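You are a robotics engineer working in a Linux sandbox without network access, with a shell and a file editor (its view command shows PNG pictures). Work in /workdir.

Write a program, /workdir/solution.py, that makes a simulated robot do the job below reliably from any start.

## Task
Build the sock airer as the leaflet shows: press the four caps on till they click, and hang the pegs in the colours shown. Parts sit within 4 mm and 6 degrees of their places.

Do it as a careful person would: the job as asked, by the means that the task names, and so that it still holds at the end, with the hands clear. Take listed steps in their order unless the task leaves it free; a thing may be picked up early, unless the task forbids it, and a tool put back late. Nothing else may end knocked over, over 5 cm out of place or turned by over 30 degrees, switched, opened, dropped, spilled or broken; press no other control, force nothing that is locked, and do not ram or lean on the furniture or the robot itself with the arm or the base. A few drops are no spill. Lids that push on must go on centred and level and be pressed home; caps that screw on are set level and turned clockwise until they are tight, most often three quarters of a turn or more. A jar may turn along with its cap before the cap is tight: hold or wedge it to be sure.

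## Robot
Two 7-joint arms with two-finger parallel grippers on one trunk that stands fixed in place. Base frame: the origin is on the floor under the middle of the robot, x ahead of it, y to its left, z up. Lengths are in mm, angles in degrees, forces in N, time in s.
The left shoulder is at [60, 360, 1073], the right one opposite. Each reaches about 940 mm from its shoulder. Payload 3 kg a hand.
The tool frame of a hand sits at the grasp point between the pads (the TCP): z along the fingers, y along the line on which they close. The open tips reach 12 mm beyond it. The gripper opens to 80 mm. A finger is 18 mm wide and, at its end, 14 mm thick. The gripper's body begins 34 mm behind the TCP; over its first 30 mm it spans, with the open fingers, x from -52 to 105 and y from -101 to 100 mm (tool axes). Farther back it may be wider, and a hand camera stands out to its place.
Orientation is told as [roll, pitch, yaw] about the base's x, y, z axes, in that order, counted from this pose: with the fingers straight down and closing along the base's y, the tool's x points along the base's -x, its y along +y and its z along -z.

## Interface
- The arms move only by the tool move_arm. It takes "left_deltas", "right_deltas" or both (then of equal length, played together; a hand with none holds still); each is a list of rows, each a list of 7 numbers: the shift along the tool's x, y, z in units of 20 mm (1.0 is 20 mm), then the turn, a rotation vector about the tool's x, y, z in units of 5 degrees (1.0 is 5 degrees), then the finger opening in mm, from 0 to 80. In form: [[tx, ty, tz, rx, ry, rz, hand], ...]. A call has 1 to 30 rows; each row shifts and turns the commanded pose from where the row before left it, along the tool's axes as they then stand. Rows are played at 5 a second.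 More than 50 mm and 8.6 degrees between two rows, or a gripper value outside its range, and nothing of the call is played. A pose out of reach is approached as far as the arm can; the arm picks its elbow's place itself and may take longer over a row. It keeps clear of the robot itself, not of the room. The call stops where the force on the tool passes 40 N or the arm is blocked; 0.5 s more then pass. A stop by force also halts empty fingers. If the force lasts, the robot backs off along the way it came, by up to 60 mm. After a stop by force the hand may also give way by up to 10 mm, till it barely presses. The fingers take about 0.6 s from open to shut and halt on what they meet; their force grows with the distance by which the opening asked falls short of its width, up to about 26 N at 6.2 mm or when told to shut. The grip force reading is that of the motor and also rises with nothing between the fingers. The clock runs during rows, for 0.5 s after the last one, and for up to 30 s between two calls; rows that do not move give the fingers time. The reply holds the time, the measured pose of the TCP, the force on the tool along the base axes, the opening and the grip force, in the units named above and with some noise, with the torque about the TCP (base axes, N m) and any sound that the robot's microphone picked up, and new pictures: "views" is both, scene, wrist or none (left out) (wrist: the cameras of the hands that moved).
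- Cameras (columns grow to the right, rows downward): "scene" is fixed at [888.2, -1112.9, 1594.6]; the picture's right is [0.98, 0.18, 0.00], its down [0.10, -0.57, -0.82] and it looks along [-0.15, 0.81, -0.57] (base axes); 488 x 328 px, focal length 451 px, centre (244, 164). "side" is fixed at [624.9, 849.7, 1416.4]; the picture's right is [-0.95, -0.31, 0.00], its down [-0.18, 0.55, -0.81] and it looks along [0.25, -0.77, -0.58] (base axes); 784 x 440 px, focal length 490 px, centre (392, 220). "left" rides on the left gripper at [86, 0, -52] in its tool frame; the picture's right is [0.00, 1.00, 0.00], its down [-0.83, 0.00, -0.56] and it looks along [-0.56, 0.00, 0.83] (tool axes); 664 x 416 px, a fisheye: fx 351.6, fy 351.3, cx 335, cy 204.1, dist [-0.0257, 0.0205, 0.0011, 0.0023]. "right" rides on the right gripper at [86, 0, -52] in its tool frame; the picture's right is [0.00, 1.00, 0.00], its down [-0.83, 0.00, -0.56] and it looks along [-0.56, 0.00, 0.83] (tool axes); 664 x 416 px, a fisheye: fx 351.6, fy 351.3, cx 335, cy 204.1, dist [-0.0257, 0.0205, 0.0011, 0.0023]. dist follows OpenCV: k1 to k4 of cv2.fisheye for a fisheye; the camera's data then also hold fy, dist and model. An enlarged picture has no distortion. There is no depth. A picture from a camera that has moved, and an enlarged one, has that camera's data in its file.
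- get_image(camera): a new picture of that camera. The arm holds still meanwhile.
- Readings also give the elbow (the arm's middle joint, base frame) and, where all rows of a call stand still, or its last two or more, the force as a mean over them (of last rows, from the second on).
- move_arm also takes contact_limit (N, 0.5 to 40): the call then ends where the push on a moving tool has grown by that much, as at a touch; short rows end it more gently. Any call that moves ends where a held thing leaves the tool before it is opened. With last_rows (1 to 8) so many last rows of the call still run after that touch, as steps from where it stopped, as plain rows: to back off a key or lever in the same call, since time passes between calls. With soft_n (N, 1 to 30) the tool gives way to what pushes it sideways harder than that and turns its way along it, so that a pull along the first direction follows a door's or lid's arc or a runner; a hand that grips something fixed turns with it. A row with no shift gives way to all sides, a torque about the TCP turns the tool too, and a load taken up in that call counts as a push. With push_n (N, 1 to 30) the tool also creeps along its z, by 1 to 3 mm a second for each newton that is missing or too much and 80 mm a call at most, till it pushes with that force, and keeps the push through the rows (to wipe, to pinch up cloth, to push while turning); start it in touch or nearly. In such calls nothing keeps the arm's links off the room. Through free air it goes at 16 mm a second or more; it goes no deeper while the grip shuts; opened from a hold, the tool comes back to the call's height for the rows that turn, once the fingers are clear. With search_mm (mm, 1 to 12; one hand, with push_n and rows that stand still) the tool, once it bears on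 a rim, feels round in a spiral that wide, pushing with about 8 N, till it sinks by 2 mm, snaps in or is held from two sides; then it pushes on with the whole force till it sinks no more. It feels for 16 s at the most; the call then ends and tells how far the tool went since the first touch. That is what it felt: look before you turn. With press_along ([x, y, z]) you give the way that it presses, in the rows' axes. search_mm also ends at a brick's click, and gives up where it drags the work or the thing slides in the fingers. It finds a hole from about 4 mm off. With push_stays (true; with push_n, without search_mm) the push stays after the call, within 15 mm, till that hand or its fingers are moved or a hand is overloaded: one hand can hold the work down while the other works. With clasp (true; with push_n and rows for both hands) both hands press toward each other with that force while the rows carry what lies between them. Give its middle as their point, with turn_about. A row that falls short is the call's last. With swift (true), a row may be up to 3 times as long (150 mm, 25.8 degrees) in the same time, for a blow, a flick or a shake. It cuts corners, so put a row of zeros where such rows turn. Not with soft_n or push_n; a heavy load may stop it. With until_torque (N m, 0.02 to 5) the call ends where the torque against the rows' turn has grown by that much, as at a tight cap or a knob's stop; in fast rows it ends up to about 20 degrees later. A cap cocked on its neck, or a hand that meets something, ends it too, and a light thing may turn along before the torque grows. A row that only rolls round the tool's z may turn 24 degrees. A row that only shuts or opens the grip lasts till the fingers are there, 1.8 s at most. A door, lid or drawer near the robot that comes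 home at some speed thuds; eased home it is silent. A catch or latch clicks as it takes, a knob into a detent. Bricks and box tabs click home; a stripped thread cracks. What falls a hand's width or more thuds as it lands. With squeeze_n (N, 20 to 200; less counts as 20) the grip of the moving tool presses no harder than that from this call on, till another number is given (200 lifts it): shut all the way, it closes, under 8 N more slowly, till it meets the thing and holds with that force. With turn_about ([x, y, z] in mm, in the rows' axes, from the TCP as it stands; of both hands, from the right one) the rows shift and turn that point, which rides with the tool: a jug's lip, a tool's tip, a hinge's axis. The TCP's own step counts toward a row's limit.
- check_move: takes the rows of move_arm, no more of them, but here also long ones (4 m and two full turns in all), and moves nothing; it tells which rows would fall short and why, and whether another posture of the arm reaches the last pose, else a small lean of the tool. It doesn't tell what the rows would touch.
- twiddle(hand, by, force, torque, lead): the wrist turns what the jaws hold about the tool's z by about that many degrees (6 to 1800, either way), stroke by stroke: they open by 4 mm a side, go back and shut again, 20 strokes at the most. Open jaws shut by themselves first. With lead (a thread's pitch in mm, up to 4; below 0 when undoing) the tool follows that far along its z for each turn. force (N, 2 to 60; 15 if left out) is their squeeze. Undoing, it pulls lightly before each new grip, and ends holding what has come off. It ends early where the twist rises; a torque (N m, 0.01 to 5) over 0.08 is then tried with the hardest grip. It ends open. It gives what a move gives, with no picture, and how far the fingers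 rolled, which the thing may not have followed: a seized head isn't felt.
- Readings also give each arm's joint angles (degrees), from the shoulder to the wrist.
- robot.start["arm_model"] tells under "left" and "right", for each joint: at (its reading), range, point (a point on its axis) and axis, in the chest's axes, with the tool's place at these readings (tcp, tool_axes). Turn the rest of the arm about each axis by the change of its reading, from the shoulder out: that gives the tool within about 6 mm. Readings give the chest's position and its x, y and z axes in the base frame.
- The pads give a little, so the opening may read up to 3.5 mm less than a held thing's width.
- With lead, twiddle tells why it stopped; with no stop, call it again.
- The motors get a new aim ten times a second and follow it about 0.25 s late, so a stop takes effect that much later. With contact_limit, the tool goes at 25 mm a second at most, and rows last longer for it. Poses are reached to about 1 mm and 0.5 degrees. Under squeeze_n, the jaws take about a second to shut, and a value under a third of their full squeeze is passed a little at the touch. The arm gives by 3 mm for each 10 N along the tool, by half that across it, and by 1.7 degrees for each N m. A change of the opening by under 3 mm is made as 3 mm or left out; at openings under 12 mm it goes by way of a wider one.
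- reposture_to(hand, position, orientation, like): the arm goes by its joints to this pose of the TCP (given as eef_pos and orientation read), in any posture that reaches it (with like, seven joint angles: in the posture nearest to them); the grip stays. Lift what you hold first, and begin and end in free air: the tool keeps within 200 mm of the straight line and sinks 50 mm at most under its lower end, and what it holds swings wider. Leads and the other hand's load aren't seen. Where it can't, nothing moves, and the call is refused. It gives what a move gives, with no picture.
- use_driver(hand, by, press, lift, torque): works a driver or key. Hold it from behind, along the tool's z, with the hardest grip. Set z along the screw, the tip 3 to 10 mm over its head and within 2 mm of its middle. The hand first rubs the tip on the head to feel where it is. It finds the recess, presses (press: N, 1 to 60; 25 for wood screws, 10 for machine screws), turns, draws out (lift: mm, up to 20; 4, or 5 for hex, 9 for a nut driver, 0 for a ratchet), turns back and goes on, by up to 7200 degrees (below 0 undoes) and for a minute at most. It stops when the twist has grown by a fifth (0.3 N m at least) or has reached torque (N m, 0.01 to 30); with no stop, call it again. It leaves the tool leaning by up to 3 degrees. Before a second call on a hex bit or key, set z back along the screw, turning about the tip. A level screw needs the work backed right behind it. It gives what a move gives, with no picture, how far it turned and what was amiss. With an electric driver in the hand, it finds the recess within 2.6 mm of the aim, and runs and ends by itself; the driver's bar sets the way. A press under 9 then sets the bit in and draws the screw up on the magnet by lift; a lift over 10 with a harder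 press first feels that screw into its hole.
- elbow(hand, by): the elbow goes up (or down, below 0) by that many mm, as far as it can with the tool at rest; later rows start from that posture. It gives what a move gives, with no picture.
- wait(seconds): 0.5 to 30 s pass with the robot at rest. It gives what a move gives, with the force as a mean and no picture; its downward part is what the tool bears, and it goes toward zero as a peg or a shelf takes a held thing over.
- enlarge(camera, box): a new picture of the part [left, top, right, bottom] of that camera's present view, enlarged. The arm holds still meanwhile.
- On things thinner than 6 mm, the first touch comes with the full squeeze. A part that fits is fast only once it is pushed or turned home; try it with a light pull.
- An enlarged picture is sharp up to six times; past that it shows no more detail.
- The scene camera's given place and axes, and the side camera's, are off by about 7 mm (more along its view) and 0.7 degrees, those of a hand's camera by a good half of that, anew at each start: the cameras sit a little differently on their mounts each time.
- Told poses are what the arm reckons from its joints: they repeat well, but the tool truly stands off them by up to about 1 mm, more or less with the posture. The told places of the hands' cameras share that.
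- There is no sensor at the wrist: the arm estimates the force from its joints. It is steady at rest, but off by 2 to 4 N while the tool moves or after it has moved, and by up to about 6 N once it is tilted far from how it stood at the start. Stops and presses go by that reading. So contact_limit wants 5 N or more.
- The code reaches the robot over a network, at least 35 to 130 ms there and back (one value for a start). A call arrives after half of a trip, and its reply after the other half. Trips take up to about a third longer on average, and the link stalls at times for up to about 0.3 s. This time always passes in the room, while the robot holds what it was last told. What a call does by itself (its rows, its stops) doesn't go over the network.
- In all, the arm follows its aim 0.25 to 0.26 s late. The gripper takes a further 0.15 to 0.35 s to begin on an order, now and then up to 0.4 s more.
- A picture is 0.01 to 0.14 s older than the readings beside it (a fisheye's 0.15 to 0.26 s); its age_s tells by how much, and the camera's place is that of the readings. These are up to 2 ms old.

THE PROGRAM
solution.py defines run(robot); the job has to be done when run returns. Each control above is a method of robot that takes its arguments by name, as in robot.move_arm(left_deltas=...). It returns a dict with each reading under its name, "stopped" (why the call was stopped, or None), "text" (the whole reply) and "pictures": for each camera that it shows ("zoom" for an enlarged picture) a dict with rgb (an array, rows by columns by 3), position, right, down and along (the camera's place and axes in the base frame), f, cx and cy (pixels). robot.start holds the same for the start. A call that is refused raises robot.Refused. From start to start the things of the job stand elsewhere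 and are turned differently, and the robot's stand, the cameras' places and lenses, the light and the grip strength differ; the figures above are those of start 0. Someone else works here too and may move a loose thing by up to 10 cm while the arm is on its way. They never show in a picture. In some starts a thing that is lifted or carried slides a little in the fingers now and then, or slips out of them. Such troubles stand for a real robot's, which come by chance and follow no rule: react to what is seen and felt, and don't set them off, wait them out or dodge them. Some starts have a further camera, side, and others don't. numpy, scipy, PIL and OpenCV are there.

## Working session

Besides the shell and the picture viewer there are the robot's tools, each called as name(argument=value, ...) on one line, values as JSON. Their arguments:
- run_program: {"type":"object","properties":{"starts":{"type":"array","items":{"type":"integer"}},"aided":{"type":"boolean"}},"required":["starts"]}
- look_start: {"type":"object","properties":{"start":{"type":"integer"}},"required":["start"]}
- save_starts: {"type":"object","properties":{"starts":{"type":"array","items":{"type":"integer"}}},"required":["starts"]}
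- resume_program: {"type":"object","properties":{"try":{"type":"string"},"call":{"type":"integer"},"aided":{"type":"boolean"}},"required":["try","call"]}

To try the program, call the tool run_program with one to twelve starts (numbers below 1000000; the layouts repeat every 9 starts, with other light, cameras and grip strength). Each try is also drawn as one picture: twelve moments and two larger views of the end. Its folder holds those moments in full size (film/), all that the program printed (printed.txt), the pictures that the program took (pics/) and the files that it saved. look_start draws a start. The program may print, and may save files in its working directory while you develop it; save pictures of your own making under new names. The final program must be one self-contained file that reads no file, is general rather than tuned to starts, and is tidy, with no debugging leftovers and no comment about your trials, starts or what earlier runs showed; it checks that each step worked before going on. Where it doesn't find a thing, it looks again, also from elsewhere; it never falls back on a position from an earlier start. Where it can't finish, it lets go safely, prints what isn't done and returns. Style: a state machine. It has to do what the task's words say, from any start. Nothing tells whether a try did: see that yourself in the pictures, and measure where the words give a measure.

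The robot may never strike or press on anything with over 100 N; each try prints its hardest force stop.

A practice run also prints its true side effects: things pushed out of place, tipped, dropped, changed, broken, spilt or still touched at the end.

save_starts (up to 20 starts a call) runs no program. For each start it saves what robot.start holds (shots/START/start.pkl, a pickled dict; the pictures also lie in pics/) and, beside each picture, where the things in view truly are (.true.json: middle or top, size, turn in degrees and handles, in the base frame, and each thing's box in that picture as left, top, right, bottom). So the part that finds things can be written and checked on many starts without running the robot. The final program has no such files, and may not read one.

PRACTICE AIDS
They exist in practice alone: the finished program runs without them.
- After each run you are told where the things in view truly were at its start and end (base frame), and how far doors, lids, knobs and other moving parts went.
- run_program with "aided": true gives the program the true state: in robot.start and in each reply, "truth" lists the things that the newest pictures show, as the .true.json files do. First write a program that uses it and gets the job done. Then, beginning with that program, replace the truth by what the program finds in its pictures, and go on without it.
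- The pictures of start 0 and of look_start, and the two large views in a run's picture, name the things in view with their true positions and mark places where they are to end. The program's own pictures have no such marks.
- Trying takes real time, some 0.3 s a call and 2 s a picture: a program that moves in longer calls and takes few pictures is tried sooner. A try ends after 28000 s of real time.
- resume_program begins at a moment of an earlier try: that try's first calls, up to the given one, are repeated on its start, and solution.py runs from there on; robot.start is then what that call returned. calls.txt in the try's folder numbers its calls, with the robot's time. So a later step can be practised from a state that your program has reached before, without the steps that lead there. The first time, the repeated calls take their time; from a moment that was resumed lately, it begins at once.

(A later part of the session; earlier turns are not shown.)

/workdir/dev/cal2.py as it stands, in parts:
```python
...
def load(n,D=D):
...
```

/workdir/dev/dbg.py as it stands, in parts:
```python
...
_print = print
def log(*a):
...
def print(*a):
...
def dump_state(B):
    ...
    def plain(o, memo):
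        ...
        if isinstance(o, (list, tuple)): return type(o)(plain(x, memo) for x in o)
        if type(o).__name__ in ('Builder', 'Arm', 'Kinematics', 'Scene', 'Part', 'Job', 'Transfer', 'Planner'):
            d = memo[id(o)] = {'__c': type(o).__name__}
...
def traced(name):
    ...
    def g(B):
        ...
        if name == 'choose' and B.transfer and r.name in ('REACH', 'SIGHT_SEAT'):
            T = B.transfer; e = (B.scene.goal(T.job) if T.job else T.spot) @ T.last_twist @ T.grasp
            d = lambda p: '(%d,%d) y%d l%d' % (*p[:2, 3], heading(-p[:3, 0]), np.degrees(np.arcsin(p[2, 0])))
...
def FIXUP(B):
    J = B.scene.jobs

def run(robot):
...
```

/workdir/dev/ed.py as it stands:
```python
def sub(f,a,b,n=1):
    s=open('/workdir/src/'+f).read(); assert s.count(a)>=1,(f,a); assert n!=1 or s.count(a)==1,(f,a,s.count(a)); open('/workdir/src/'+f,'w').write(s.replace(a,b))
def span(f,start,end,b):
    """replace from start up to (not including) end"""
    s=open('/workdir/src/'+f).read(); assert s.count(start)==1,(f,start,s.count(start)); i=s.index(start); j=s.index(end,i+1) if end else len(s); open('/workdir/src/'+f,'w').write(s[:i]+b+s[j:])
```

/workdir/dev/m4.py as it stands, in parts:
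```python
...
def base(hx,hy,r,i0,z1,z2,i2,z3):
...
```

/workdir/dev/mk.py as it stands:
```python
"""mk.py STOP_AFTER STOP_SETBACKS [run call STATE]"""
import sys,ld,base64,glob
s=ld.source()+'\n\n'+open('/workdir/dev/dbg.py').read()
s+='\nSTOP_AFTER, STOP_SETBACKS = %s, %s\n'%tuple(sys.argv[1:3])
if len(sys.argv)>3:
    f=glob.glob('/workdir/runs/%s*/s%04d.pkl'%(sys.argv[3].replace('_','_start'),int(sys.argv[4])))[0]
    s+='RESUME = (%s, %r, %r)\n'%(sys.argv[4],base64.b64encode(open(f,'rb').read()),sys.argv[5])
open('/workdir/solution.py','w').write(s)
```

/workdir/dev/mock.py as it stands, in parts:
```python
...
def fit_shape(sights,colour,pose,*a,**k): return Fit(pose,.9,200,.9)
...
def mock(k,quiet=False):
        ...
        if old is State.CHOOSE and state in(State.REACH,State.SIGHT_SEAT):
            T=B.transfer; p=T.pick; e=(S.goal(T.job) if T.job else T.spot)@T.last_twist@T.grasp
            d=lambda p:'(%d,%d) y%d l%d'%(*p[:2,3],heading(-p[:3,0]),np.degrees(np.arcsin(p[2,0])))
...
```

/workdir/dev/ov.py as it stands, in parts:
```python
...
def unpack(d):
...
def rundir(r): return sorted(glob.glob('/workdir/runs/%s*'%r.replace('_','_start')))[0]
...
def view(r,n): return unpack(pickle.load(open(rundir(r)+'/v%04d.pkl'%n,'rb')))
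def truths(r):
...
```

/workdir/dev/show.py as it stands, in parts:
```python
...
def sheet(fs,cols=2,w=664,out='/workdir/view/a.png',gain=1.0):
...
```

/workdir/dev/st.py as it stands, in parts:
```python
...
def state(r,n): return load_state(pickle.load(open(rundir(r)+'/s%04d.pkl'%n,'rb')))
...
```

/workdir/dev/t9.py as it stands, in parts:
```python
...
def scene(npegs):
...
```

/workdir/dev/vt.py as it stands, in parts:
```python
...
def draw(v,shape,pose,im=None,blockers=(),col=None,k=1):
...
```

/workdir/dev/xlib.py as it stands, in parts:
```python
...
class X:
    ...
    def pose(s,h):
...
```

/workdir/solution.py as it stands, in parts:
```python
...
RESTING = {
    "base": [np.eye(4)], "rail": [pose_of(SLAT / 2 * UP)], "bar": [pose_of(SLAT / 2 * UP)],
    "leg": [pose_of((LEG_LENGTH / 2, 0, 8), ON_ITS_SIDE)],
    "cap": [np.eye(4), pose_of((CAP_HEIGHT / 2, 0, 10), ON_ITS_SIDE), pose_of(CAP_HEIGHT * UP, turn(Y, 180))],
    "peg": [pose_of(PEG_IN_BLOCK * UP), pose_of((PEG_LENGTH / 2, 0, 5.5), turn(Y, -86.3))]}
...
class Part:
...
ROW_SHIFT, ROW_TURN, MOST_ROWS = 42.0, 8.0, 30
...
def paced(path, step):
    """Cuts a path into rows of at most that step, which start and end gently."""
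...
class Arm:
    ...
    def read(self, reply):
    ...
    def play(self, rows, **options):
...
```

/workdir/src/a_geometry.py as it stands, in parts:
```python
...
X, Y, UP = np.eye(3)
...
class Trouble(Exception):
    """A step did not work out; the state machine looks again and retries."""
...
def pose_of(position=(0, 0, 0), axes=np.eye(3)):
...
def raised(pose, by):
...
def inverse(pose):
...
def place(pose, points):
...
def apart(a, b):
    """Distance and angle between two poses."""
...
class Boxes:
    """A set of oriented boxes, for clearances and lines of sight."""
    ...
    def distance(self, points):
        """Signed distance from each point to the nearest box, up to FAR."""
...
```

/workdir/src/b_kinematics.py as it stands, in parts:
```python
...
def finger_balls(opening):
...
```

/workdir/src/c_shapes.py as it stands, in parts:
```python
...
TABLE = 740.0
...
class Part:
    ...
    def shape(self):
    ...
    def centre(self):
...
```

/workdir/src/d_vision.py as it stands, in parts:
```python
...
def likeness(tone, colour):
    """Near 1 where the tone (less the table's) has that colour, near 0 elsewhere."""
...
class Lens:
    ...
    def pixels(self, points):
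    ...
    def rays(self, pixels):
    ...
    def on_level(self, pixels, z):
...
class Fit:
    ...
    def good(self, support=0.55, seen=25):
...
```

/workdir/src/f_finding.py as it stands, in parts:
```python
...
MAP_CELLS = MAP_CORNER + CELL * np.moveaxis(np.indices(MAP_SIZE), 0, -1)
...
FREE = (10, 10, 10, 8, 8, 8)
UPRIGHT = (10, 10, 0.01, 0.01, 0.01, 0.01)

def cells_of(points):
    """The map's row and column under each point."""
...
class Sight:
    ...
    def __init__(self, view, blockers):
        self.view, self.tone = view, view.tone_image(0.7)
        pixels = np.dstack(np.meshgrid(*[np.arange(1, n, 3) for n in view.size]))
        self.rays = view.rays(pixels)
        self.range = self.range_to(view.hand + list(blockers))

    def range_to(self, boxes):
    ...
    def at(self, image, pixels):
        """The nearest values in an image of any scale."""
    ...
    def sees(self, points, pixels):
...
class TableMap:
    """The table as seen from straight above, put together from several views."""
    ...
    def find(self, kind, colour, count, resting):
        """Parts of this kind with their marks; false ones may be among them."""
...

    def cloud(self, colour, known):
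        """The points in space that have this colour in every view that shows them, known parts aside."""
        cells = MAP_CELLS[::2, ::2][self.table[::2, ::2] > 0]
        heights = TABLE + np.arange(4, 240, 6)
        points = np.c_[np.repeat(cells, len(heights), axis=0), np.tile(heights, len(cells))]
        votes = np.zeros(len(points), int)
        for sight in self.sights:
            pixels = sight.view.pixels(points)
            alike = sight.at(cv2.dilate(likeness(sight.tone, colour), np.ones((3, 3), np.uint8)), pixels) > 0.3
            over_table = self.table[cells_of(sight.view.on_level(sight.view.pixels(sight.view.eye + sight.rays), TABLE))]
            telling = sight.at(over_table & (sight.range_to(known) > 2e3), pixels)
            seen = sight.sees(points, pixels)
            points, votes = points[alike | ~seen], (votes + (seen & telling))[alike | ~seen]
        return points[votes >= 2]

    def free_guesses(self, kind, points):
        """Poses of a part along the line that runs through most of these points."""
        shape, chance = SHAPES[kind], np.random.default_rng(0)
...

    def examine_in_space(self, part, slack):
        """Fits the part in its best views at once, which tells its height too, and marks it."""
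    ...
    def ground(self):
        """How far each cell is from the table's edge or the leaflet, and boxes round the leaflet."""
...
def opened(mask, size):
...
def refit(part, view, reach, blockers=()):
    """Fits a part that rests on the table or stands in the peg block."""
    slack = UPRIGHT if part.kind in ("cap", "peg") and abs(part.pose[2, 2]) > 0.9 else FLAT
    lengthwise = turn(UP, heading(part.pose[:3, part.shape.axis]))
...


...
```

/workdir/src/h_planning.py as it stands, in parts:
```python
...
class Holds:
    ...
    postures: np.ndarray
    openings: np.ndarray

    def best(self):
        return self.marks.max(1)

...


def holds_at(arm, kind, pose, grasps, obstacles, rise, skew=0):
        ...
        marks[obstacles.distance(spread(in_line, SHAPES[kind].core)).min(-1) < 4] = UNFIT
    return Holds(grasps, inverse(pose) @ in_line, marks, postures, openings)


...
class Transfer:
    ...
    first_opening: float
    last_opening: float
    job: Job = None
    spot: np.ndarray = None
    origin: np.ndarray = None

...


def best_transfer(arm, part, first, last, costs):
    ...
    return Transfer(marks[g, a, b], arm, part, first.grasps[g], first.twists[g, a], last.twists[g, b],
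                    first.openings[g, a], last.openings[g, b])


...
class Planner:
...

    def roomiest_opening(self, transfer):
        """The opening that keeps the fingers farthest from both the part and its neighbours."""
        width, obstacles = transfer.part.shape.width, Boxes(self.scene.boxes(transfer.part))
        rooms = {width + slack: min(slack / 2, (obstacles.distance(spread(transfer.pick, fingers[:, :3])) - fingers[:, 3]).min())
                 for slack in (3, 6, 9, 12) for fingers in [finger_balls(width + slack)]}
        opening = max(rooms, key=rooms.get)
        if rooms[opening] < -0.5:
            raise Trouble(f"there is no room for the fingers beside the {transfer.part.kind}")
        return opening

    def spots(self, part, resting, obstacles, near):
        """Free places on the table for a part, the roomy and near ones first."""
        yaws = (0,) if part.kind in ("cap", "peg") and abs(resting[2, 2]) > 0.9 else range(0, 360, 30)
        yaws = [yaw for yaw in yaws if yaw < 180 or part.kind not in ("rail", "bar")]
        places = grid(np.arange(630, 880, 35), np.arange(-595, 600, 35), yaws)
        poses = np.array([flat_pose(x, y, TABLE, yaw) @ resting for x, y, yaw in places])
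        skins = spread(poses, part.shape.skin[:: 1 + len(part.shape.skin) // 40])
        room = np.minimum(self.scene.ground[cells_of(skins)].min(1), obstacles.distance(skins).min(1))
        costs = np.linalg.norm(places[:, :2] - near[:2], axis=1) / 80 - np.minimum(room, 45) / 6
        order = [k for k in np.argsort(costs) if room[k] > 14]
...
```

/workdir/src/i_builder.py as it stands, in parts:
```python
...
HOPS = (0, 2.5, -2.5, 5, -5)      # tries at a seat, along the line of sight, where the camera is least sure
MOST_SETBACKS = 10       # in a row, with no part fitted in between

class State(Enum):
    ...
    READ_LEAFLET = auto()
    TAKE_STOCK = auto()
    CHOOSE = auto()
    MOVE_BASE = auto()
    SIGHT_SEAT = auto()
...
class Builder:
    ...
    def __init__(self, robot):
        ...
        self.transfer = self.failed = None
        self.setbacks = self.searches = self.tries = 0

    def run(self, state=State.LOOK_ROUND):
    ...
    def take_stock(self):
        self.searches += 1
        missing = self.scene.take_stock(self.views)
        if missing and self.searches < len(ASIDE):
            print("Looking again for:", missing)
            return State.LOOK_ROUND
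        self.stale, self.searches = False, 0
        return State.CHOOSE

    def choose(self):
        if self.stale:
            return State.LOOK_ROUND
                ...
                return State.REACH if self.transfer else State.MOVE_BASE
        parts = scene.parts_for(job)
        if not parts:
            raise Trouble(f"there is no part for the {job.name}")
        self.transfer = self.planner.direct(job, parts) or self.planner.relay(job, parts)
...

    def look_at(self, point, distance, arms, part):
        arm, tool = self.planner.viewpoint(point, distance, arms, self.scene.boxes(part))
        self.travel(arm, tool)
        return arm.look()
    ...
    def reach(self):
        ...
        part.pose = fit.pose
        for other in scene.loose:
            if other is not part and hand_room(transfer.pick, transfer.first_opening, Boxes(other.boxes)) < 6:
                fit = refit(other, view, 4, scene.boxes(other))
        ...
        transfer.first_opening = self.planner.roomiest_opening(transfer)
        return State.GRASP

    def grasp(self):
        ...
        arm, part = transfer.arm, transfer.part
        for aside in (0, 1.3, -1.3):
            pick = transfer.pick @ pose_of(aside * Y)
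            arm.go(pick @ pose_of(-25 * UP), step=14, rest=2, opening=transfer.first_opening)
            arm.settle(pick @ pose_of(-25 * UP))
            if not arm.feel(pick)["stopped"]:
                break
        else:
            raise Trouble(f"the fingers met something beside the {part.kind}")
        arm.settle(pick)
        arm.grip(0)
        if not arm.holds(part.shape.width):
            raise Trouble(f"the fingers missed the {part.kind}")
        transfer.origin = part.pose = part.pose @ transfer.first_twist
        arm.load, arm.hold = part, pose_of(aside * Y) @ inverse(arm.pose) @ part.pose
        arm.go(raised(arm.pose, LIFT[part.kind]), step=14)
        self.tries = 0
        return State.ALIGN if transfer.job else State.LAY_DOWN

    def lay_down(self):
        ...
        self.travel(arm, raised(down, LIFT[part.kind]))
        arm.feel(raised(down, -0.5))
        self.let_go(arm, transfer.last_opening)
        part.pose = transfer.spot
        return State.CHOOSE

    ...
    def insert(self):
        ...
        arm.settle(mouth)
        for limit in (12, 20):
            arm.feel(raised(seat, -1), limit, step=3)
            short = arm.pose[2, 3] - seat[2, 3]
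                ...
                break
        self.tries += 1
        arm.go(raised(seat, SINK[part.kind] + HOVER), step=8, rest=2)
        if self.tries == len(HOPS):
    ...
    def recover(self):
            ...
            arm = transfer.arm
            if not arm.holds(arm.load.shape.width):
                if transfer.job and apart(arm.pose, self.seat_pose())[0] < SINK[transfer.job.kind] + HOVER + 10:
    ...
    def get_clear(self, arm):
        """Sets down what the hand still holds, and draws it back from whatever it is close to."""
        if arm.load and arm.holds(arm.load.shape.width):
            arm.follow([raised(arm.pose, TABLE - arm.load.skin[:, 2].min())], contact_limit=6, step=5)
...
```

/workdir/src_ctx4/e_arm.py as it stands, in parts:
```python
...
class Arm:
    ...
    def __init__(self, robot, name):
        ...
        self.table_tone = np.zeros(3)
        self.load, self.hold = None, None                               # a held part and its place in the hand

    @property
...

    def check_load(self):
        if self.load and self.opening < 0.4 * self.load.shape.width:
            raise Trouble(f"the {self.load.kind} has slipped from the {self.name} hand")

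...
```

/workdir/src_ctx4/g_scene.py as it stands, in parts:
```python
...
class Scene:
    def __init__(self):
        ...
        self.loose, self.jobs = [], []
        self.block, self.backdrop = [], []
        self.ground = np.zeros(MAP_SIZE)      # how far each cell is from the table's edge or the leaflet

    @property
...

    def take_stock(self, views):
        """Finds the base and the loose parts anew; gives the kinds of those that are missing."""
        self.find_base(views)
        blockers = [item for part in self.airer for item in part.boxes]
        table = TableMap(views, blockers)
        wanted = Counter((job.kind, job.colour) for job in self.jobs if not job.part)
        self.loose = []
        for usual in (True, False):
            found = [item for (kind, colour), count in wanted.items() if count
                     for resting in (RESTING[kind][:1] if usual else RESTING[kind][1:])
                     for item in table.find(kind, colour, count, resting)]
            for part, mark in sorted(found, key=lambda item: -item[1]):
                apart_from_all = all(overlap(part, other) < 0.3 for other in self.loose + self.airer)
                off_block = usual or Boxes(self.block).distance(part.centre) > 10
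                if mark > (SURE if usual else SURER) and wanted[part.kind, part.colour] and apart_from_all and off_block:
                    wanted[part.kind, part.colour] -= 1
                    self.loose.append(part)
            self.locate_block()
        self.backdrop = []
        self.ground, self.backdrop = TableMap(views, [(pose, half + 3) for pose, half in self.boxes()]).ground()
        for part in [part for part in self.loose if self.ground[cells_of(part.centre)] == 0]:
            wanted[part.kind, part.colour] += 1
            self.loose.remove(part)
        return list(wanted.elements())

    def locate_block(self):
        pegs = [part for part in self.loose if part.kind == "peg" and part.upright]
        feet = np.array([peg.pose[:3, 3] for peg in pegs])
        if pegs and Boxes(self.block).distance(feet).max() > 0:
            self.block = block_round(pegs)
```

```bash
cd /workdir/dev; cat > e7.py <<'E'
from ed import *
B='i_builder.py'; H='h_planning.py'; F='f_finding.py'; G='g_scene.py'
span(B,"        for limit in (12, 20):\n","        self.tries += 1\n",'''        for limit in (12, 12, 16):
            arm.feel(raised(seat, -1), limit, step=3)
            short = arm.pose[2, 3] - seat[2, 3]
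            if short < (6 if part.kind == "cap" else 2.5):
                return State.PRESS if part.kind == "cap" else State.RELEASE
            seat[:2, 3] = arm.pose[:2, 3]       # a chamfer may have led the part aside
''')
span(B,"        for other in scene.loose:\n            if other is not part","        return State.GRASP",'''        fingers = place(transfer.pick, finger_balls(transfer.first_opening)[:, :3])
        for other in scene.loose:
            if other is not part and Boxes(other.boxes).distance(fingers).min() < 10:
                fit = refit(other, view, 4, scene.boxes(other))
                other.pose = fit.pose if fit.good(0.7, 60) else other.pose
        transfer.first_opening = self.planner.roomiest_opening(transfer)
''')
span(B,"        for aside in (0, 1.3, -1.3):\n","        self.tries = 0\n",'''        for aside in (0, 1.3, -1.3):
            pick = transfer.pick @ pose_of(aside * Y)
            arm.go(pick @ pose_of(-25 * UP), step=14, rest=2, opening=transfer.first_opening)
            arm.settle(pick @ pose_of(-25 * UP))
            if not arm.feel(pick)["stopped"]:
                arm.settle(pick)
                break
            if part.askew and apart(arm.pose, pick)[0] < 4:
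                break
        else:
            raise Trouble(f"the fingers met something beside the {part.kind}")
        arm.grip(0)
        if not arm.holds(transfer.grasp.width or part.shape.width):
            raise Trouble(f"the fingers missed the {part.kind}")
        transfer.origin = part.pose = part.pose @ transfer.first_twist
        arm.load, arm.hold, arm.span = part, pose_of(aside * Y) @ inverse(arm.pose) @ part.pose, arm.opening
        arm.go(raised(arm.pose, self.planner.lift_for(part)), step=14)
''')
sub(B,"        part.pose = transfer.spot\n","        self.stale |= part.askew or not arrived\n        part.pose, part.askew = transfer.spot, False\n")
sub(B,"        arm.feel(raised(down, -0.5))\n","        arm.feel(raised(down, -0.5))\n        arrived = apart(arm.pose, down)[0] < 3\n")
sub(B,"            if not arm.holds(arm.load.shape.width):","            if not arm.still_holds():")
sub(B,"        if arm.load and arm.holds(arm.load.shape.width):","        if arm.load and arm.still_holds():")
sub('e_arm.py','''        self.load, self.hold = None, None                               # a held part and its place in the hand
''','''        self.load, self.hold, self.span = None, None, 0.0               # a held part, its place and width in the hand
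''')
sub('e_arm.py','''    def check_load(self):
        if self.load and self.opening < 0.4 * self.load.shape.width:
''','''    def still_holds(self):
        return self.opening > 0.4 * self.span

    def check_load(self):
        if self.load and not self.still_holds():
''')
span(H,"    def roomiest_opening(self","    def spots(",'''    def roomiest_opening(self, transfer):
        """The opening that keeps the fingers farthest from both the part and its neighbours."""
        obstacles, rooms = Boxes(self.scene.boxes(transfer.part)), {}
        for slack in (3, 6, 9, 12):
            fingers = finger_balls(transfer.span + slack)
            room = (obstacles.distance(place(transfer.pick, fingers[:, :3])) - fingers[:, 3]).min()
            rooms[transfer.span + slack] = min(slack / 2, room)
        opening = max(rooms, key=rooms.get)
        if rooms[opening] < -0.5:
            raise Trouble(f"there is no room for the fingers beside the {transfer.part.kind}")
        return opening

    def lift_for(self, part):
        """How far the part has to be lifted to come clear of what it lies on or in."""
        obstacles, rises = Boxes(self.scene.boxes(part)), np.arange(LIFT[part.kind], 130, 15)
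        clear = [not part.askew or obstacles.distance(part.skin + rise * UP).min() > 10 for rise in rises]
        return rises[np.argmax(clear)]

''')
sub(H,"    openings: np.ndarray\n\n","    openings: np.ndarray\n    span: float          # the least opening at which the fingers pass the part\n\n")
sub(H,"marks, postures, openings)\n","marks, postures, openings, width)\n")
sub(H,"    last_opening: float\n","    last_opening: float\n    span: float\n")
sub(H,"first.openings[g, a], last.openings[g, b])","first.openings[g, a], last.openings[g, b], first.span)")
sub(F,'''    slack = UPRIGHT if''','''    if part.askew:
        return fit_shape([(view, part.shape)], part.colour, part.pose, ACROSS, reach, view.pose[:3, :3], blockers=blockers)
    slack = UPRIGHT if''')
sub(F,"UPRIGHT = (10","ACROSS = (5, 5, 1.5, 2, 2, 4)              # in a camera's axes\nUPRIGHT = (10")
E
python3 e7.py; sed -i 's/@ T.grasp$/@ T.grasp.pose/; s/@T.last_twist@T.grasp$/@T.last_twist@T.grasp.pose/' dbg.py mock.py; sed -i "s/'Job', 'Transfer', 'Planner')/'Job', 'Transfer', 'Planner', 'Grasp')/" dbg.py; grep -n "T.grasp" dbg.py mock.py; time python3 dm.py 0 4
```

```text
dbg.py:111:            T = B.transfer; e = (B.scene.goal(T.job) if T.job else T.spot) @ T.last_twist @ T.grasp.pose
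mock.py:32:            T=B.transfer; p=T.pick; e=(S.goal(T.job) if T.job else T.spot)@T.last_twist@T.grasp.pose
The airer is built.
layout 0 done 20 transfers 27 sim 602 s, calls 286, pics 82, cpu 32
The airer is built.
layout 4 done 20 transfers 26 sim 588 s, calls 278, pics 81, cpu 36
real	1m8.306s
user	1m8.122s
sys	0m0.256s
```

```bash
cd /workdir/dev; cat > e8.py <<'E'
from ed import *
B='i_builder.py'; H='h_planning.py'; F='f_finding.py'; G='g_scene.py'
span(G,"    def take_stock(self, views):","    def locate_block",'''    def take_stock(self, views):
        """Finds the base and the loose parts anew; gives the kinds of those that are missing."""
        self.find_base(views)
        table = TableMap(views, [item for part in self.airer for item in part.boxes])
        self.loose, self.clue = [], None
        for usual in (True, False):
            found = [item for (kind, colour), count in self.missing().items()
                     for resting in (RESTING[kind][:1] if usual else RESTING[kind][1:])
                     for item in table.find(kind, colour, count, resting)]
            self.accept([item for item in found if usual or Boxes(self.block).distance(item[0].centre) > 10],
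                        SURE if usual else SURER)
            self.locate_block()
        self.backdrop = []
        self.ground, self.backdrop = TableMap(views, [(pose, half + 3) for pose, half in self.boxes()]).ground()
        self.loose = [part for part in self.loose if self.ground[cells_of(part.centre)] > 0]
        for kind, colour in self.missing().elements():
            self.seek_fallen(table, kind, colour)
        return list(self.missing().elements())

    def missing(self):
        wanted = Counter((job.kind, job.colour) for job in self.jobs if not job.part)
        return wanted - Counter((part.kind, part.colour) for part in self.loose)

    def accept(self, found, least_mark):
        for part, mark in sorted(found, key=lambda item: -item[1]):
            if (mark > least_mark and self.missing()[part.kind, part.colour]
                    and all(overlap(part, other) < 0.3 for other in self.loose + self.airer)):
                self.loose.append(part)

    def seek_fallen(self, table, kind, colour):
        """Looks for a part that lies in the tray or on other things."""
        alike = [part for part in self.loose + self.airer if part.colour == colour or {part.colour, colour} == {"white", "grey"}]
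        points = table.cloud(colour, self.backdrop + [(pose, half + 3) for part in alike for pose, half in part.boxes])
        if len(points) >= 5:
            parts = [Part(kind, colour, pose, askew=True) for pose in table.free_guesses(kind, points)]
            self.accept([(part, table.examine_in_space(part, FREE)) for part in parts], SURE)
            if self.missing()[kind, colour]:
                self.clue = np.median(points, axis=0)

''')
sub(G,"        self.block, self.backdrop = [], []\n","        self.block, self.backdrop = [], []\n        self.clue = None                      # where a missing part seems to be\n")
sub(B,"    TAKE_STOCK = auto()\n","    TAKE_STOCK = auto()\n    LOOK_CLOSER = auto()\n")
sub(B,'''            print("Looking again for:", missing)
            return State.LOOK_ROUND
''','''            print("Looking again for:", missing)
            return State.LOOK_CLOSER if self.scene.clue is not None or self.searches == 1 and self.scene.fitted else State.LOOK_ROUND
''')
sub(B,"    def choose(self):\n",'''    def look_closer(self):
        """Looks from three sides at where a missing part seems to be, or else into the tray."""
        point = self.scene.base.centre if self.scene.clue is None else self.scene.clue
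        for yaws in ((60, 90, 120), (-30, 0, 30), (-60, -90, -120)):
            self.views.append(self.look_at(point, 230, self.arms, None, yaws))
        return State.TAKE_STOCK

    def choose(self):
''')
sub(B,'''    def look_at(self, point, distance, arms, part):
        arm, tool = self.planner.viewpoint(point, distance, arms, self.scene.boxes(part))
''','''    def look_at(self, point, distance, arms, part, yaws=range(0, 360, 30)):
        arm, tool = self.planner.viewpoint(point, distance, arms, self.scene.boxes(part), yaws)
''')
sub(B,"        missing = self.scene.take_stock(self.views)\n","        self.views = self.views[-MOST_VIEWS:]\n        missing = self.scene.take_stock(self.views)\n")
sub(B,"MOST_SETBACKS = 10 ","MOST_VIEWS = 11\nMOST_SETBACKS = 10 ")
sub(B,'''        parts = scene.parts_for(job)
        if not parts:
''','''        fallen = [part for part in scene.loose if part.askew]
        self.transfer = self.planner.laying_aside(fallen, [], None)
        if self.transfer:
            return State.REACH
        parts = [part for part in scene.parts_for(job) if not part.askew]
        if not parts:
''')
E
python3 e8.py
cat >> dbg.py <<'E'

# ---- drop injection
DROPS = None     # kind -> chance per carry
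SKIP = ()        # kinds that are left where they fall
import zlib
_travel = Builder.travel
def travel(B, arm, target, opening=None):
    if DROPS and arm.load and SPY.state in ('align', 'lay_down') and apart(arm.pose, target)[0] > 60:
        if 'rng' not in SPY.__dict__: SPY.rng = np.random.default_rng(zlib.crc32(np.array(SPY.start['left_eef_pos']).tobytes()) + SEED); SPY.dropped = Counter()
        job = B.transfer.job
        if job and not SPY.dropped[job.name] and SPY.rng.random() < DROPS.get(arm.load.kind, 0):
            SPY.dropped[job.name] += 1
            for o in B.arms:
                if o is not arm: B.park(o)
            poses = [arm.pose] + paced([arm.pose] + B.planner.route(arm, target), ROW_SHIFT)
            k = int(len(poses) * SPY.rng.uniform(*DROP_SPAN)); rows = []
            for i, (a, b) in enumerate(zip(poses, poses[1:])):
                c = inverse(a) @ b
                rows.append([*c[:3, 3] / 20, *Rotation.from_matrix(c[:3, :3]).as_rotvec(degrees=True) / 5, 0 if i < k - 1 else arm.span + 14])
            rows = (rows + [[0] * 6 + [arm.span + 14]] * 3)[:k + 3]
            log('  DROP', job.name, 'row', k, 'of', len(poses), poses[min(k, len(poses) - 1)][:3, 3]); _print('drop', job.name, end='; ')
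            load = arm.load; arm.load = None; arm.play(rows); arm.grip(0); arm.load = load; SPY.lost = job
            SPY.troubles -= 1
            arm.check_load()
    return _travel(B, arm, target, opening)
Builder.travel = travel
SEED, DROP_SPAN = 0, (0.1, 1.0)
_take_stock = Builder.take_stock
def take_stock(B):
    r = _take_stock(B)
    for p in B.scene.loose:
        if p.askew or p.kind in ('cap', 'peg') and not p.upright: log('  FALLEN', p.kind, p.colour, p.centre, 'axis', np.round(100 * p.pose[:3, p.shape.axis]), 'askew' * p.askew)
    job = SPY.__dict__.get('lost')
    if job and job.kind in SKIP:
        if B.searches < 2 and r is not State.CHOOSE or B.searches == 0 and len(B.views) == 4:
            B.searches = 1
            if len(B.views) == 4: return State.LOOK_CLOSER
        B.scene.jobs.remove(job); SPY.lost = None; B.stale, B.searches, B.setbacks = False, 0, 0
        B.scene.loose = [p for p in B.scene.loose if p.upright and not p.askew]
        return State.CHOOSE
    return r
Builder.take_stock = take_stock
E
python3 - <<'E'
s=open('/workdir/dev/mk.py').read()
s=s.replace("open('/workdir/solution.py','w')","import os\ns+=os.environ.get('X','')+'\\n'\nopen('/workdir/solution.py','w')")
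open('/workdir/dev/mk.py','w').write(s)
E
cat > t10.py <<'E'
"""t10.py run:n ... : take_stock offline on a dumped round"""
exec(open('/workdir/dev/st.py').read())
def rounds(r,n): return [unpack(d) for d in pickle.load(open(rundir(r)+'/round%04d.pkl'%n,'rb'))]
def near_truth(r,n):
    T=truths(r); out={}
    for k in sorted(T):
        if n-45<=k<=n:
            for t in T[k]: out[t['name'],tuple(np.round(np.array(t['centre'])/10))]=t
    return list(out.values())
if __name__=='__main__':
  ims=[]
  for a in sys.argv[1:]:
    r,n=a.split(':'); n=int(n); V=rounds(r,n)
    k=max(int(f[-8:-4]) for f in glob.glob(rundir(r)+'/s0*.pkl') if int(f[-8:-4])<=n); B=state(r,k); S=B.scene
    t=time.time(); print(a,len(V),S.take_stock(V),S.clue,'%.0fs'%(time.time()-t))
    for p in S.loose:
        if p.askew: print('  ',p.kind,p.centre,p.pose[:3,p.shape.axis])
    for v in V:
        im=None
        for p in S.loose+[S.base]: im=draw(v,visible_shape(p),p.pose,im)
        ims.append(im[::-1,::-1])
  sheet(ims,2,664)
E
ls ../runs/018_start7/round*; python3 t10.py 018_7:232 018_8:547
```

```text
../runs/018_start7/round0020.pkl
../runs/018_start7/round0236.pkl
../runs/018_start7/round0246.pkl
../runs/018_start7/round0256.pkl
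../runs/018_start7/round0266.pkl
../runs/018_start7/round0276.pkl
../runs/018_start7/round0286.pkl
../runs/018_start7/round0296.pkl
../runs/018_start7/round0306.pkl
../runs/018_start7/round0316.pkl
../runs/018_start7/round0326.pkl
../runs/018_start7/round0336.pkl
../runs/018_start7/round0346.pkl
../runs/018_start7/round0356.pkl
../runs/018_start7/round0366.pkl
../runs/018_start7/round0376.pkl
../runs/018_start7/round0386.pkl
../runs/018_start7/round0396.pkl
../runs/018_start7/round0406.pkl
../runs/018_start7/round0416.pkl
../runs/018_start7/round0426.pkl
../runs/018_start7/round0436.pkl
../runs/018_start7/round0446.pkl
../runs/018_start7/round0456.pkl
../runs/018_start7/round0466.pklTraceback (most recent call last):
  File "/workdir/dev/t10.py", line 13, in <module>
    r,n=a.split(':'); n=int(n); V=rounds(r,n)
                                  ~~~~~~^^^^^
  File "/workdir/dev/t10.py", line 3, in rounds
    def rounds(r,n): return [unpack(d) for d in pickle.load(open(rundir(r)+'/round%04d.pkl'%n,'rb'))]
                                                            ~~~~^^^^^^^^^^^^^^^^^^^^^^^^^^^^^^^^^^^
FileNotFoundError: [Errno 2] No such file or directory: '/workdir/runs/018_start7/round0232.pkl'
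```

```bash
cd /workdir/dev; python3 t10.py 018_7:236 018_8:547
```

```text
018_7:236 4 [('leg', 'white')] [1030. -160.  882.] 11s
018_8:547 4 [] None 8s
   peg [753.23  -0.99 753.25] [0.45 0.89 0.07]
```

View /workdir/view/a.png

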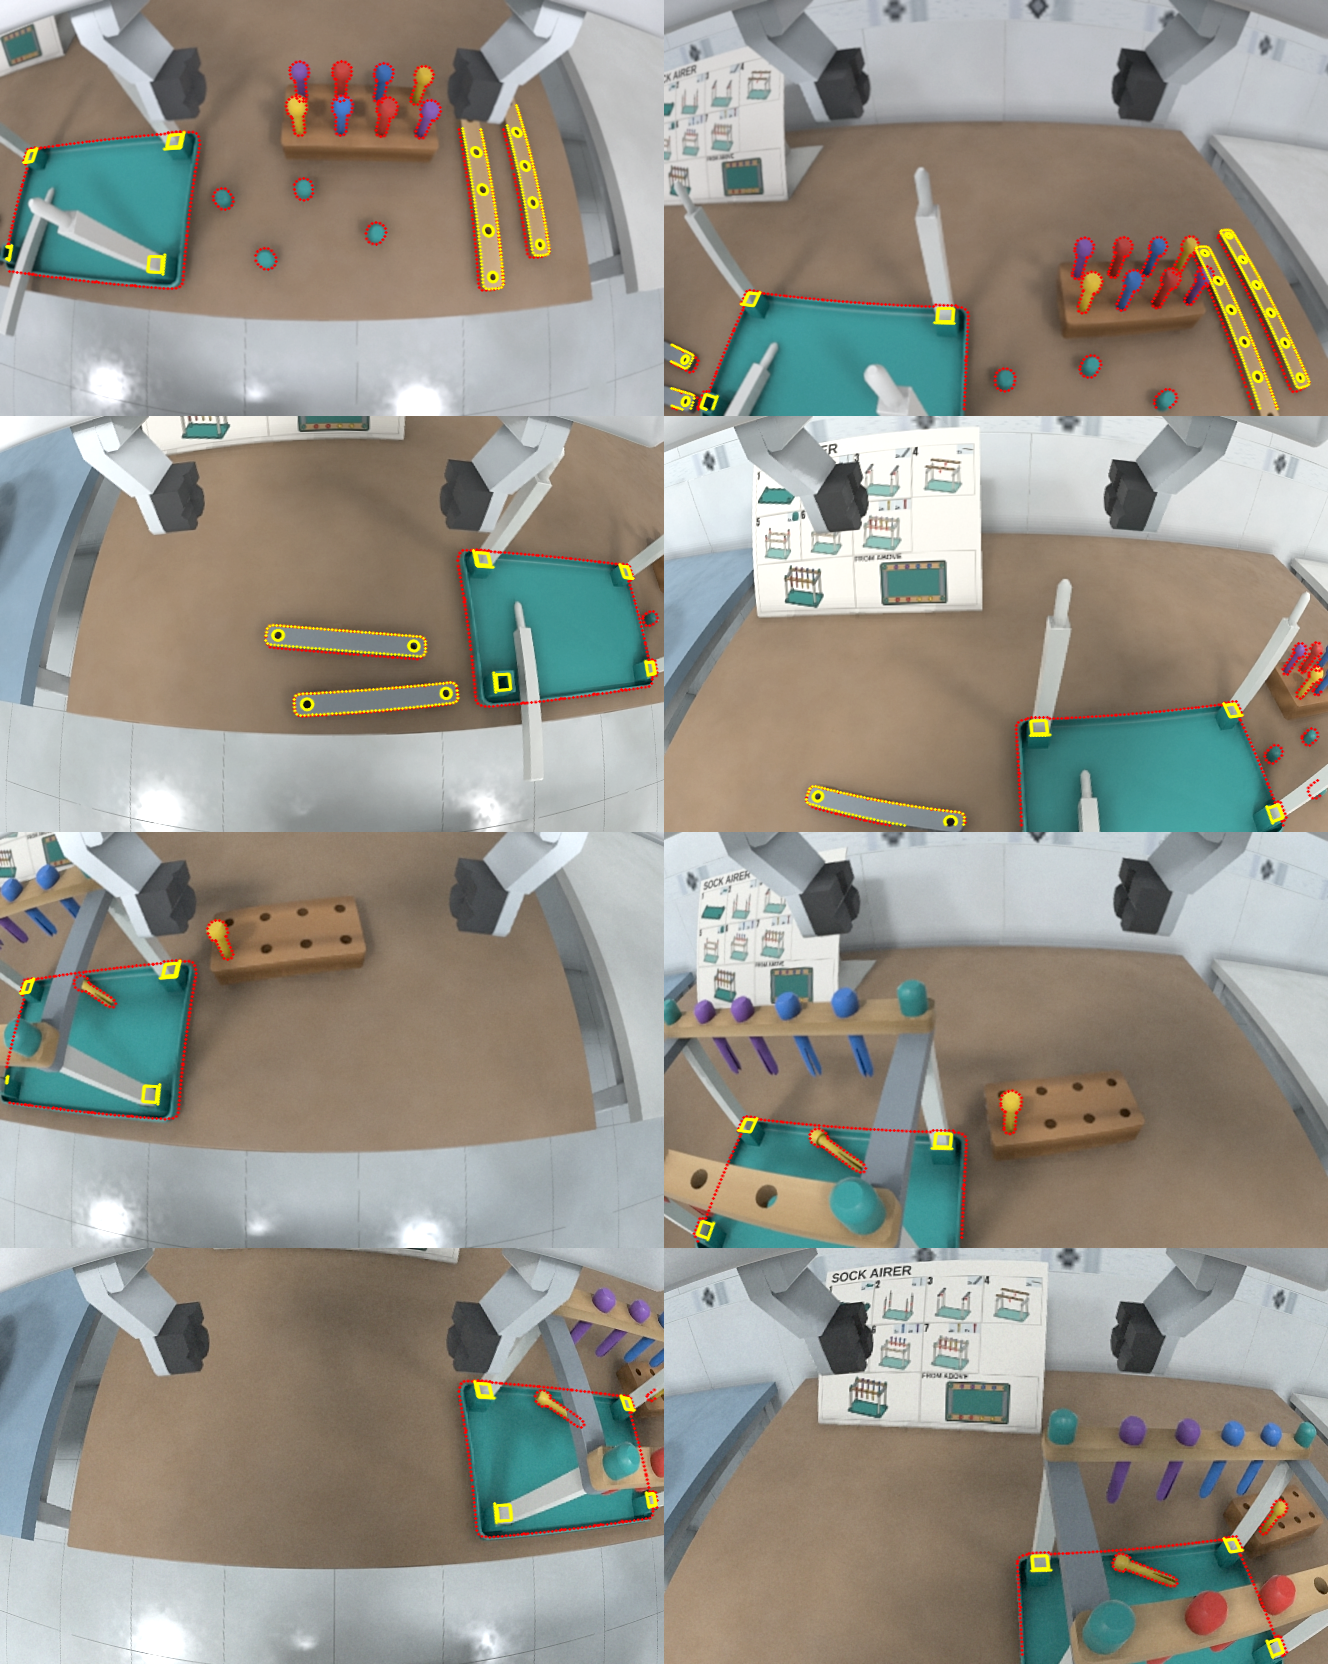

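```bash
cd /workdir/dev; cat > t11.py <<'E'
exec(open('/workdir/dev/t10.py').read().split("if __name__")[0])
_c=TableMap.cloud
ims=[]
def cloud(s,colour,known):
    P=_c(s,colour,known); print(colour,len(P))
    im=cv2.cvtColor((s.table*60+s.bare*60).astype(np.uint8),cv2.COLOR_GRAY2BGR)
    for p in P: im[cells_of(p)]=(0,min(255,p[2]-TABLE),255)
    ims.append(im[::-1,::-1].copy())
    for v in s.views[:7]:
        im=v.rgb[...,::-1].astype(np.uint8).copy()
        for u in v.pixels(P[::3]).round().astype(int) if len(P) else []: cv2.circle(im,tuple(u.tolist()),0,(0,0,255))
        ims.append(im[::-1,::-1].copy())
    return P
TableMap.cloud=cloud
_e=TableMap.examine_in_space
def ex(s,part,slack):
    m=_e(s,part,slack)
    if m>.3: print('   ',part.kind,part.centre.round(),part.pose[:3,part.shape.axis],'%.2f'%m)
    return m
TableMap.examine_in_space=ex
for a in sys.argv[1:]:
    r,n=a.split(':'); n=int(n); V=rounds(r,n)
    k=max(int(f[-8:-4]) for f in glob.glob(rundir(r)+'/s0*.pkl') if int(f[-8:-4])<=n); B=state(r,k); S=B.scene
    print(a,S.take_stock(V),S.clue)
sheet(ims,3,440)
E
python3 t11.py 018_7:236
```

```text
white 23550
    leg [1073. -292.  855.] [ 0.37 -0.91 -0.18] 0.40
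    leg [1062. -320.  860.] [ 0.41 -0.89 -0.2 ] 0.39
    leg [1074. -299.  854.] [-0.41  0.89  0.2 ] 0.34
    leg [1063. -324.  859.] [-0.44  0.87  0.22] 0.36
    leg [1058. -262.  862.] [ 0.39 -0.9  -0.19] 0.37
    leg [1032. -277.  875.] [ 0.42 -0.89 -0.2 ] 0.36
    leg [1050. -256.  866.] [-0.44  0.87  0.21] 0.34
    leg [1039. -280.  871.] [-0.45  0.86  0.22] 0.32
    leg [1031. -219.  875.] [ 0.45 -0.86 -0.22] 0.36
    leg [1012. -242.  885.] [ 0.42 -0.88 -0.2 ] 0.38
    leg [1033. -225.  874.] [-0.47  0.85  0.23] 0.34
    leg [1019. -246.  881.] [-0.43  0.88  0.2 ] 0.33
018_7:236 [('leg', 'white')] [1030. -160.  882.]
```

View /workdir/view/a.png

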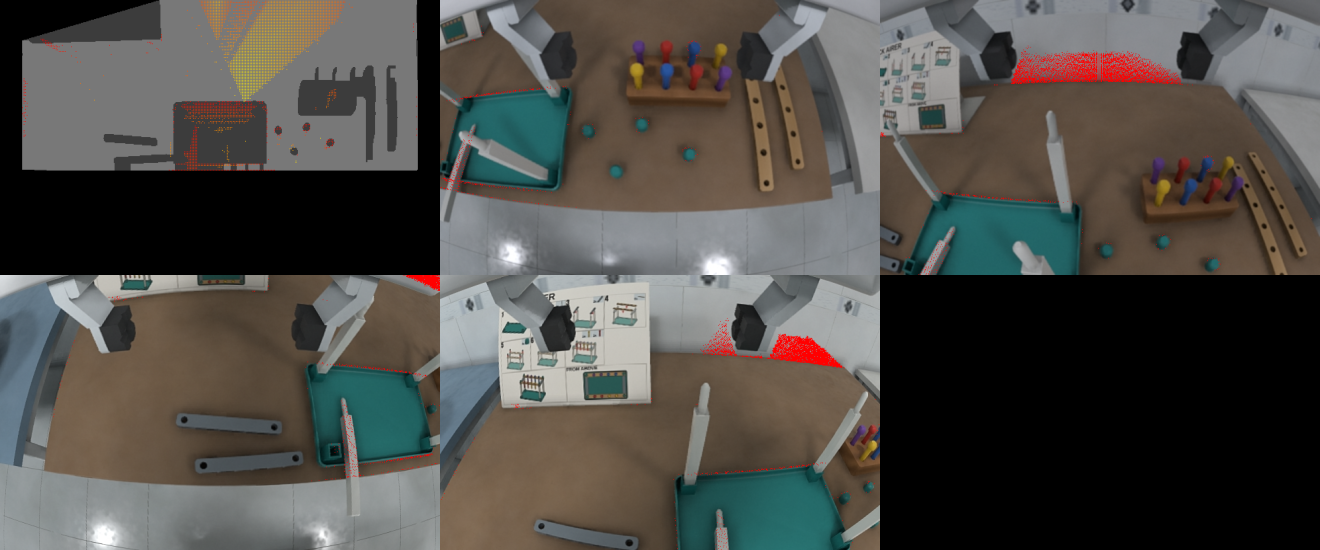

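```bash
cd /workdir/dev; cat > e9.py <<'E'
from ed import *
F='f_finding.py'
span(F,"    def cloud(self","    def free_guesses",'''    def cloud(self, colour, known):
        """The points in space that have this colour in every view that shows them, known parts aside."""
        cells, heights = MAP_CELLS[::2, ::2][self.table[::2, ::2] > 0], TABLE + np.arange(4, 240, 6)
        points = np.c_[np.repeat(cells, len(heights), axis=0), np.tile(heights, len(cells))]
        votes = np.zeros(len(points), int)
        inner = cv2.erode(self.table, np.ones((9, 9), np.uint8), borderValue=0)
        for sight in self.sights:
            pixels = sight.view.pixels(points)
            alike = cv2.dilate(opened(likeness(sight.tone, colour) > 0.3, 3), np.ones((3, 3), np.uint8))
            on_table = sight.view.on_level(sight.pixels, TABLE)
            telling = inner[cells_of(on_table)] & (sight.range_to(known) > 2e3)
            seen = sight.sees(points, pixels)
            keep = (sight.at(alike, pixels) > 0) | ~seen
            points, votes = points[keep], (votes + (seen & sight.at(telling, pixels)))[keep]
        return points[votes >= 2]

''')
sub(F,'''        pixels = np.dstack(np.meshgrid(*[np.arange(1, n, 3) for n in view.size]))
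        self.rays = view.rays(pixels)
''','''        self.pixels = np.dstack(np.meshgrid(*[np.arange(1, n, 3) for n in view.size]))
        self.rays = view.rays(self.pixels)
''')
E
python3 e9.py; python3 t11.py 018_7:236
```

```text
white 541
    leg [669.  80. 756.] [-0.97  0.2   0.16] 0.46
    leg [672.  79. 759.] [-0.97  0.21  0.13] 0.40
    leg [674.  82. 757.] [ 0.99 -0.09 -0.13] 0.51
    leg [675.  78. 758.] [ 0.97 -0.18 -0.15] 0.41
    leg [641.  85. 761.] [-0.99  0.09  0.13] 0.47
    leg [650.  83. 762.] [-0.97  0.18  0.15] 0.40
    leg [634.  86. 762.] [ 0.99 -0.09 -0.13] 0.55
    leg [635.  86. 762.] [ 0.99 -0.09 -0.13] 0.54
    leg [605.  88. 766.] [-0.99  0.09  0.13] 0.57
    leg [605.  88. 766.] [-0.99  0.09  0.13] 0.56
    leg [609.  88. 766.] [ 0.99 -0.09 -0.13] 0.81
    leg [609.  88. 765.] [ 0.99 -0.09 -0.13] 0.81
018_7:236 [] None
```

```bash
cd /workdir/dev; sed -i 's/self.accept(\[(part, table.examine_in_space(part, FREE)) for part in parts\], SURE)/self.accept([(part, table.examine_in_space(part, FREE)) for part in parts], SURER)/' ../src/g_scene.py
python3 - <<'E'
s=open('/workdir/dev/dbg.py').read()
s=s.replace("    J = B.scene.jobs\n","    B.scene.__dict__.setdefault('clue', None); B.transfer = None\n    for a in B.arms: a.__dict__.setdefault('span', 0)\n")
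open('/workdir/dev/dbg.py','w').write(s)
E
grep -A1 -E "^CHOOSE" ../runs/018_start1/log.txt | grep -B1 -E "cap|peg" | head -8; X="DROPS={'cap':1,'peg':1}; SKIP=('cap','peg'); DROP_SPAN=(.35,1)" ; export X; n=$(grep -A1 -E "^CHOOSE" ../runs/018_start1/log.txt | grep -B1 -E "far left cap" | head -1 | sed 's/.*#\([0-9]*\).*/\1/'); echo $n; python3 mk.py 99 8 018_1 $n CHOOSE
```

```text
CHOOSE #57 t=107
  PLAN right cap (755,-220) y-44 l0 -> SPOT (735,-280) y-45 l0 m62 o32/32 cpu 4s
--
CHOOSE #349 t=619
  PLAN right cap (734,-280) y-179 l30 -> far left cap (761,138) y-149 l30 m59 o32/32 cpu 1s
--
CHOOSE #366 t=648
  PLAN right cap (675,-399) y149 l10 -> far right cap (763,-117) y-179 l10 m62 o32/32 cpu 1s
349
```

resume_program(try="018_start1", call=349, aided=true)

```text
start 1: the program ran to its end; ended at 622 s after 1 calls; force stops 0; side effects: none; picture: runs/021_start1/film.png
truly, at the start (base frame, mm): teal airer base middle [848.0, 16.0, 758.0], turned -102.0 degrees; white airer leg middle [843.0, 221.0, 748.0], turned -87.0 degrees; white airer leg middle [830.0, 260.0, 748.0], turned -90.0 degrees; white airer leg middle [818.0, 305.0, 748.0], turned -86.0 degrees; white airer leg middle [825.0, 387.0, 748.0], turned -95.0 degrees; grey end rail middle [625.0, 284.0, 746.0], turned -2.0 degrees; wooden peg bar middle [640.0, -95.0, 746.0], turned -93.0 degrees; grey end rail middle [678.0, 301.0, 746.0], turned 0.0 degrees; wooden peg bar middle [687.0, 0.0, 746.0], turned -90.0 degrees; red dolly peg middle [875.0, -291.0, 786.0], turned -104.0 degrees; red dolly peg middle [818.0, -323.0, 786.0], turned -104.0 degrees; yellow dolly peg middle [839.0, -236.0, 786.0], turned -104.0 degrees; yellow dolly peg middle [854.0, -378.0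, 786.0], turned -104.0 degrees; purple dolly peg middle [807.0, -367.0, 786.0], turned -104.0 degrees; purple dolly peg middle [886.0, -247.0, 786.0], turned -104.0 degrees; blue dolly peg middle [864.0, -335.0, 786.0], turned -104.0 degrees
truly, at the end (base frame, mm): teal airer base middle [689.0, 10.0, 758.0], turned -90.0 degrees; white airer leg middle [615.0, 138.0, 852.0], turned -180.0 degrees; white airer leg middle [761.0, 138.0, 852.0], turned -180.0 degrees; white airer leg middle [762.0, -117.0, 852.0], turned -90.0 degrees; white airer leg middle [616.0, -118.0, 852.0], turned -180.0 degrees; grey end rail middle [688.0, 139.0, 926.0], turned -90.0 degrees; wooden peg bar middle [615.0, 11.0, 938.0], turned -90.0 degrees; grey end rail middle [689.0, -118.0, 926.0], turned -90.0 degrees; wooden peg bar middle [762.0, 10.0, 938.0], turned -90.0 degrees; red dolly peg middle [875.0, -291.0, 786.0], turned -104.0 degrees; red dolly peg middle [818.0, -323.0, 786.0], turned -104.0 degrees; yellow dolly peg middle [839.0, -236.0, 786.0], turned -104.0 degrees; yellow dolly peg middle [854.0, -378.0, 786.0], turned -104.0 degrees; purple dolly peg middle [807.0, -367.0, 786.0], turned -104.0 degrees; purple dolly peg middle [886.0, -247.0, 786.0], turned -104.0 degrees; blue dolly peg middle [864.0, -335.0, 786.0], turned -104.0 degrees
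#350 Setback in REACH: the right arm did not arrive: out of reach
CRASH   down = transfer.spot @ transfer.last_twist @ inverse(arm.hold)
           ~~~~~~~~~~~~~~^~~~~~~~~~~~~~~~~~~~~
ValueError: matmul: Input operand 0 does not have enough dimensions (has 0, gufunc core with signature (n?,k),(k,m?)->(n?,m?) requires 1)
```

```bash
cd /workdir/dev; sed -i "s#/workdir/runs/%s\*/s%04d.pkl#/workdir/runs/%s/s%04d.pkl#" mk.py; export X="DROPS={'cap':1,'peg':1}; SKIP=('cap','peg'); DROP_SPAN=(.35,1)"; python3 mk.py 99 8 018_1 349 CHOOSE
```

```text
(no output)
```

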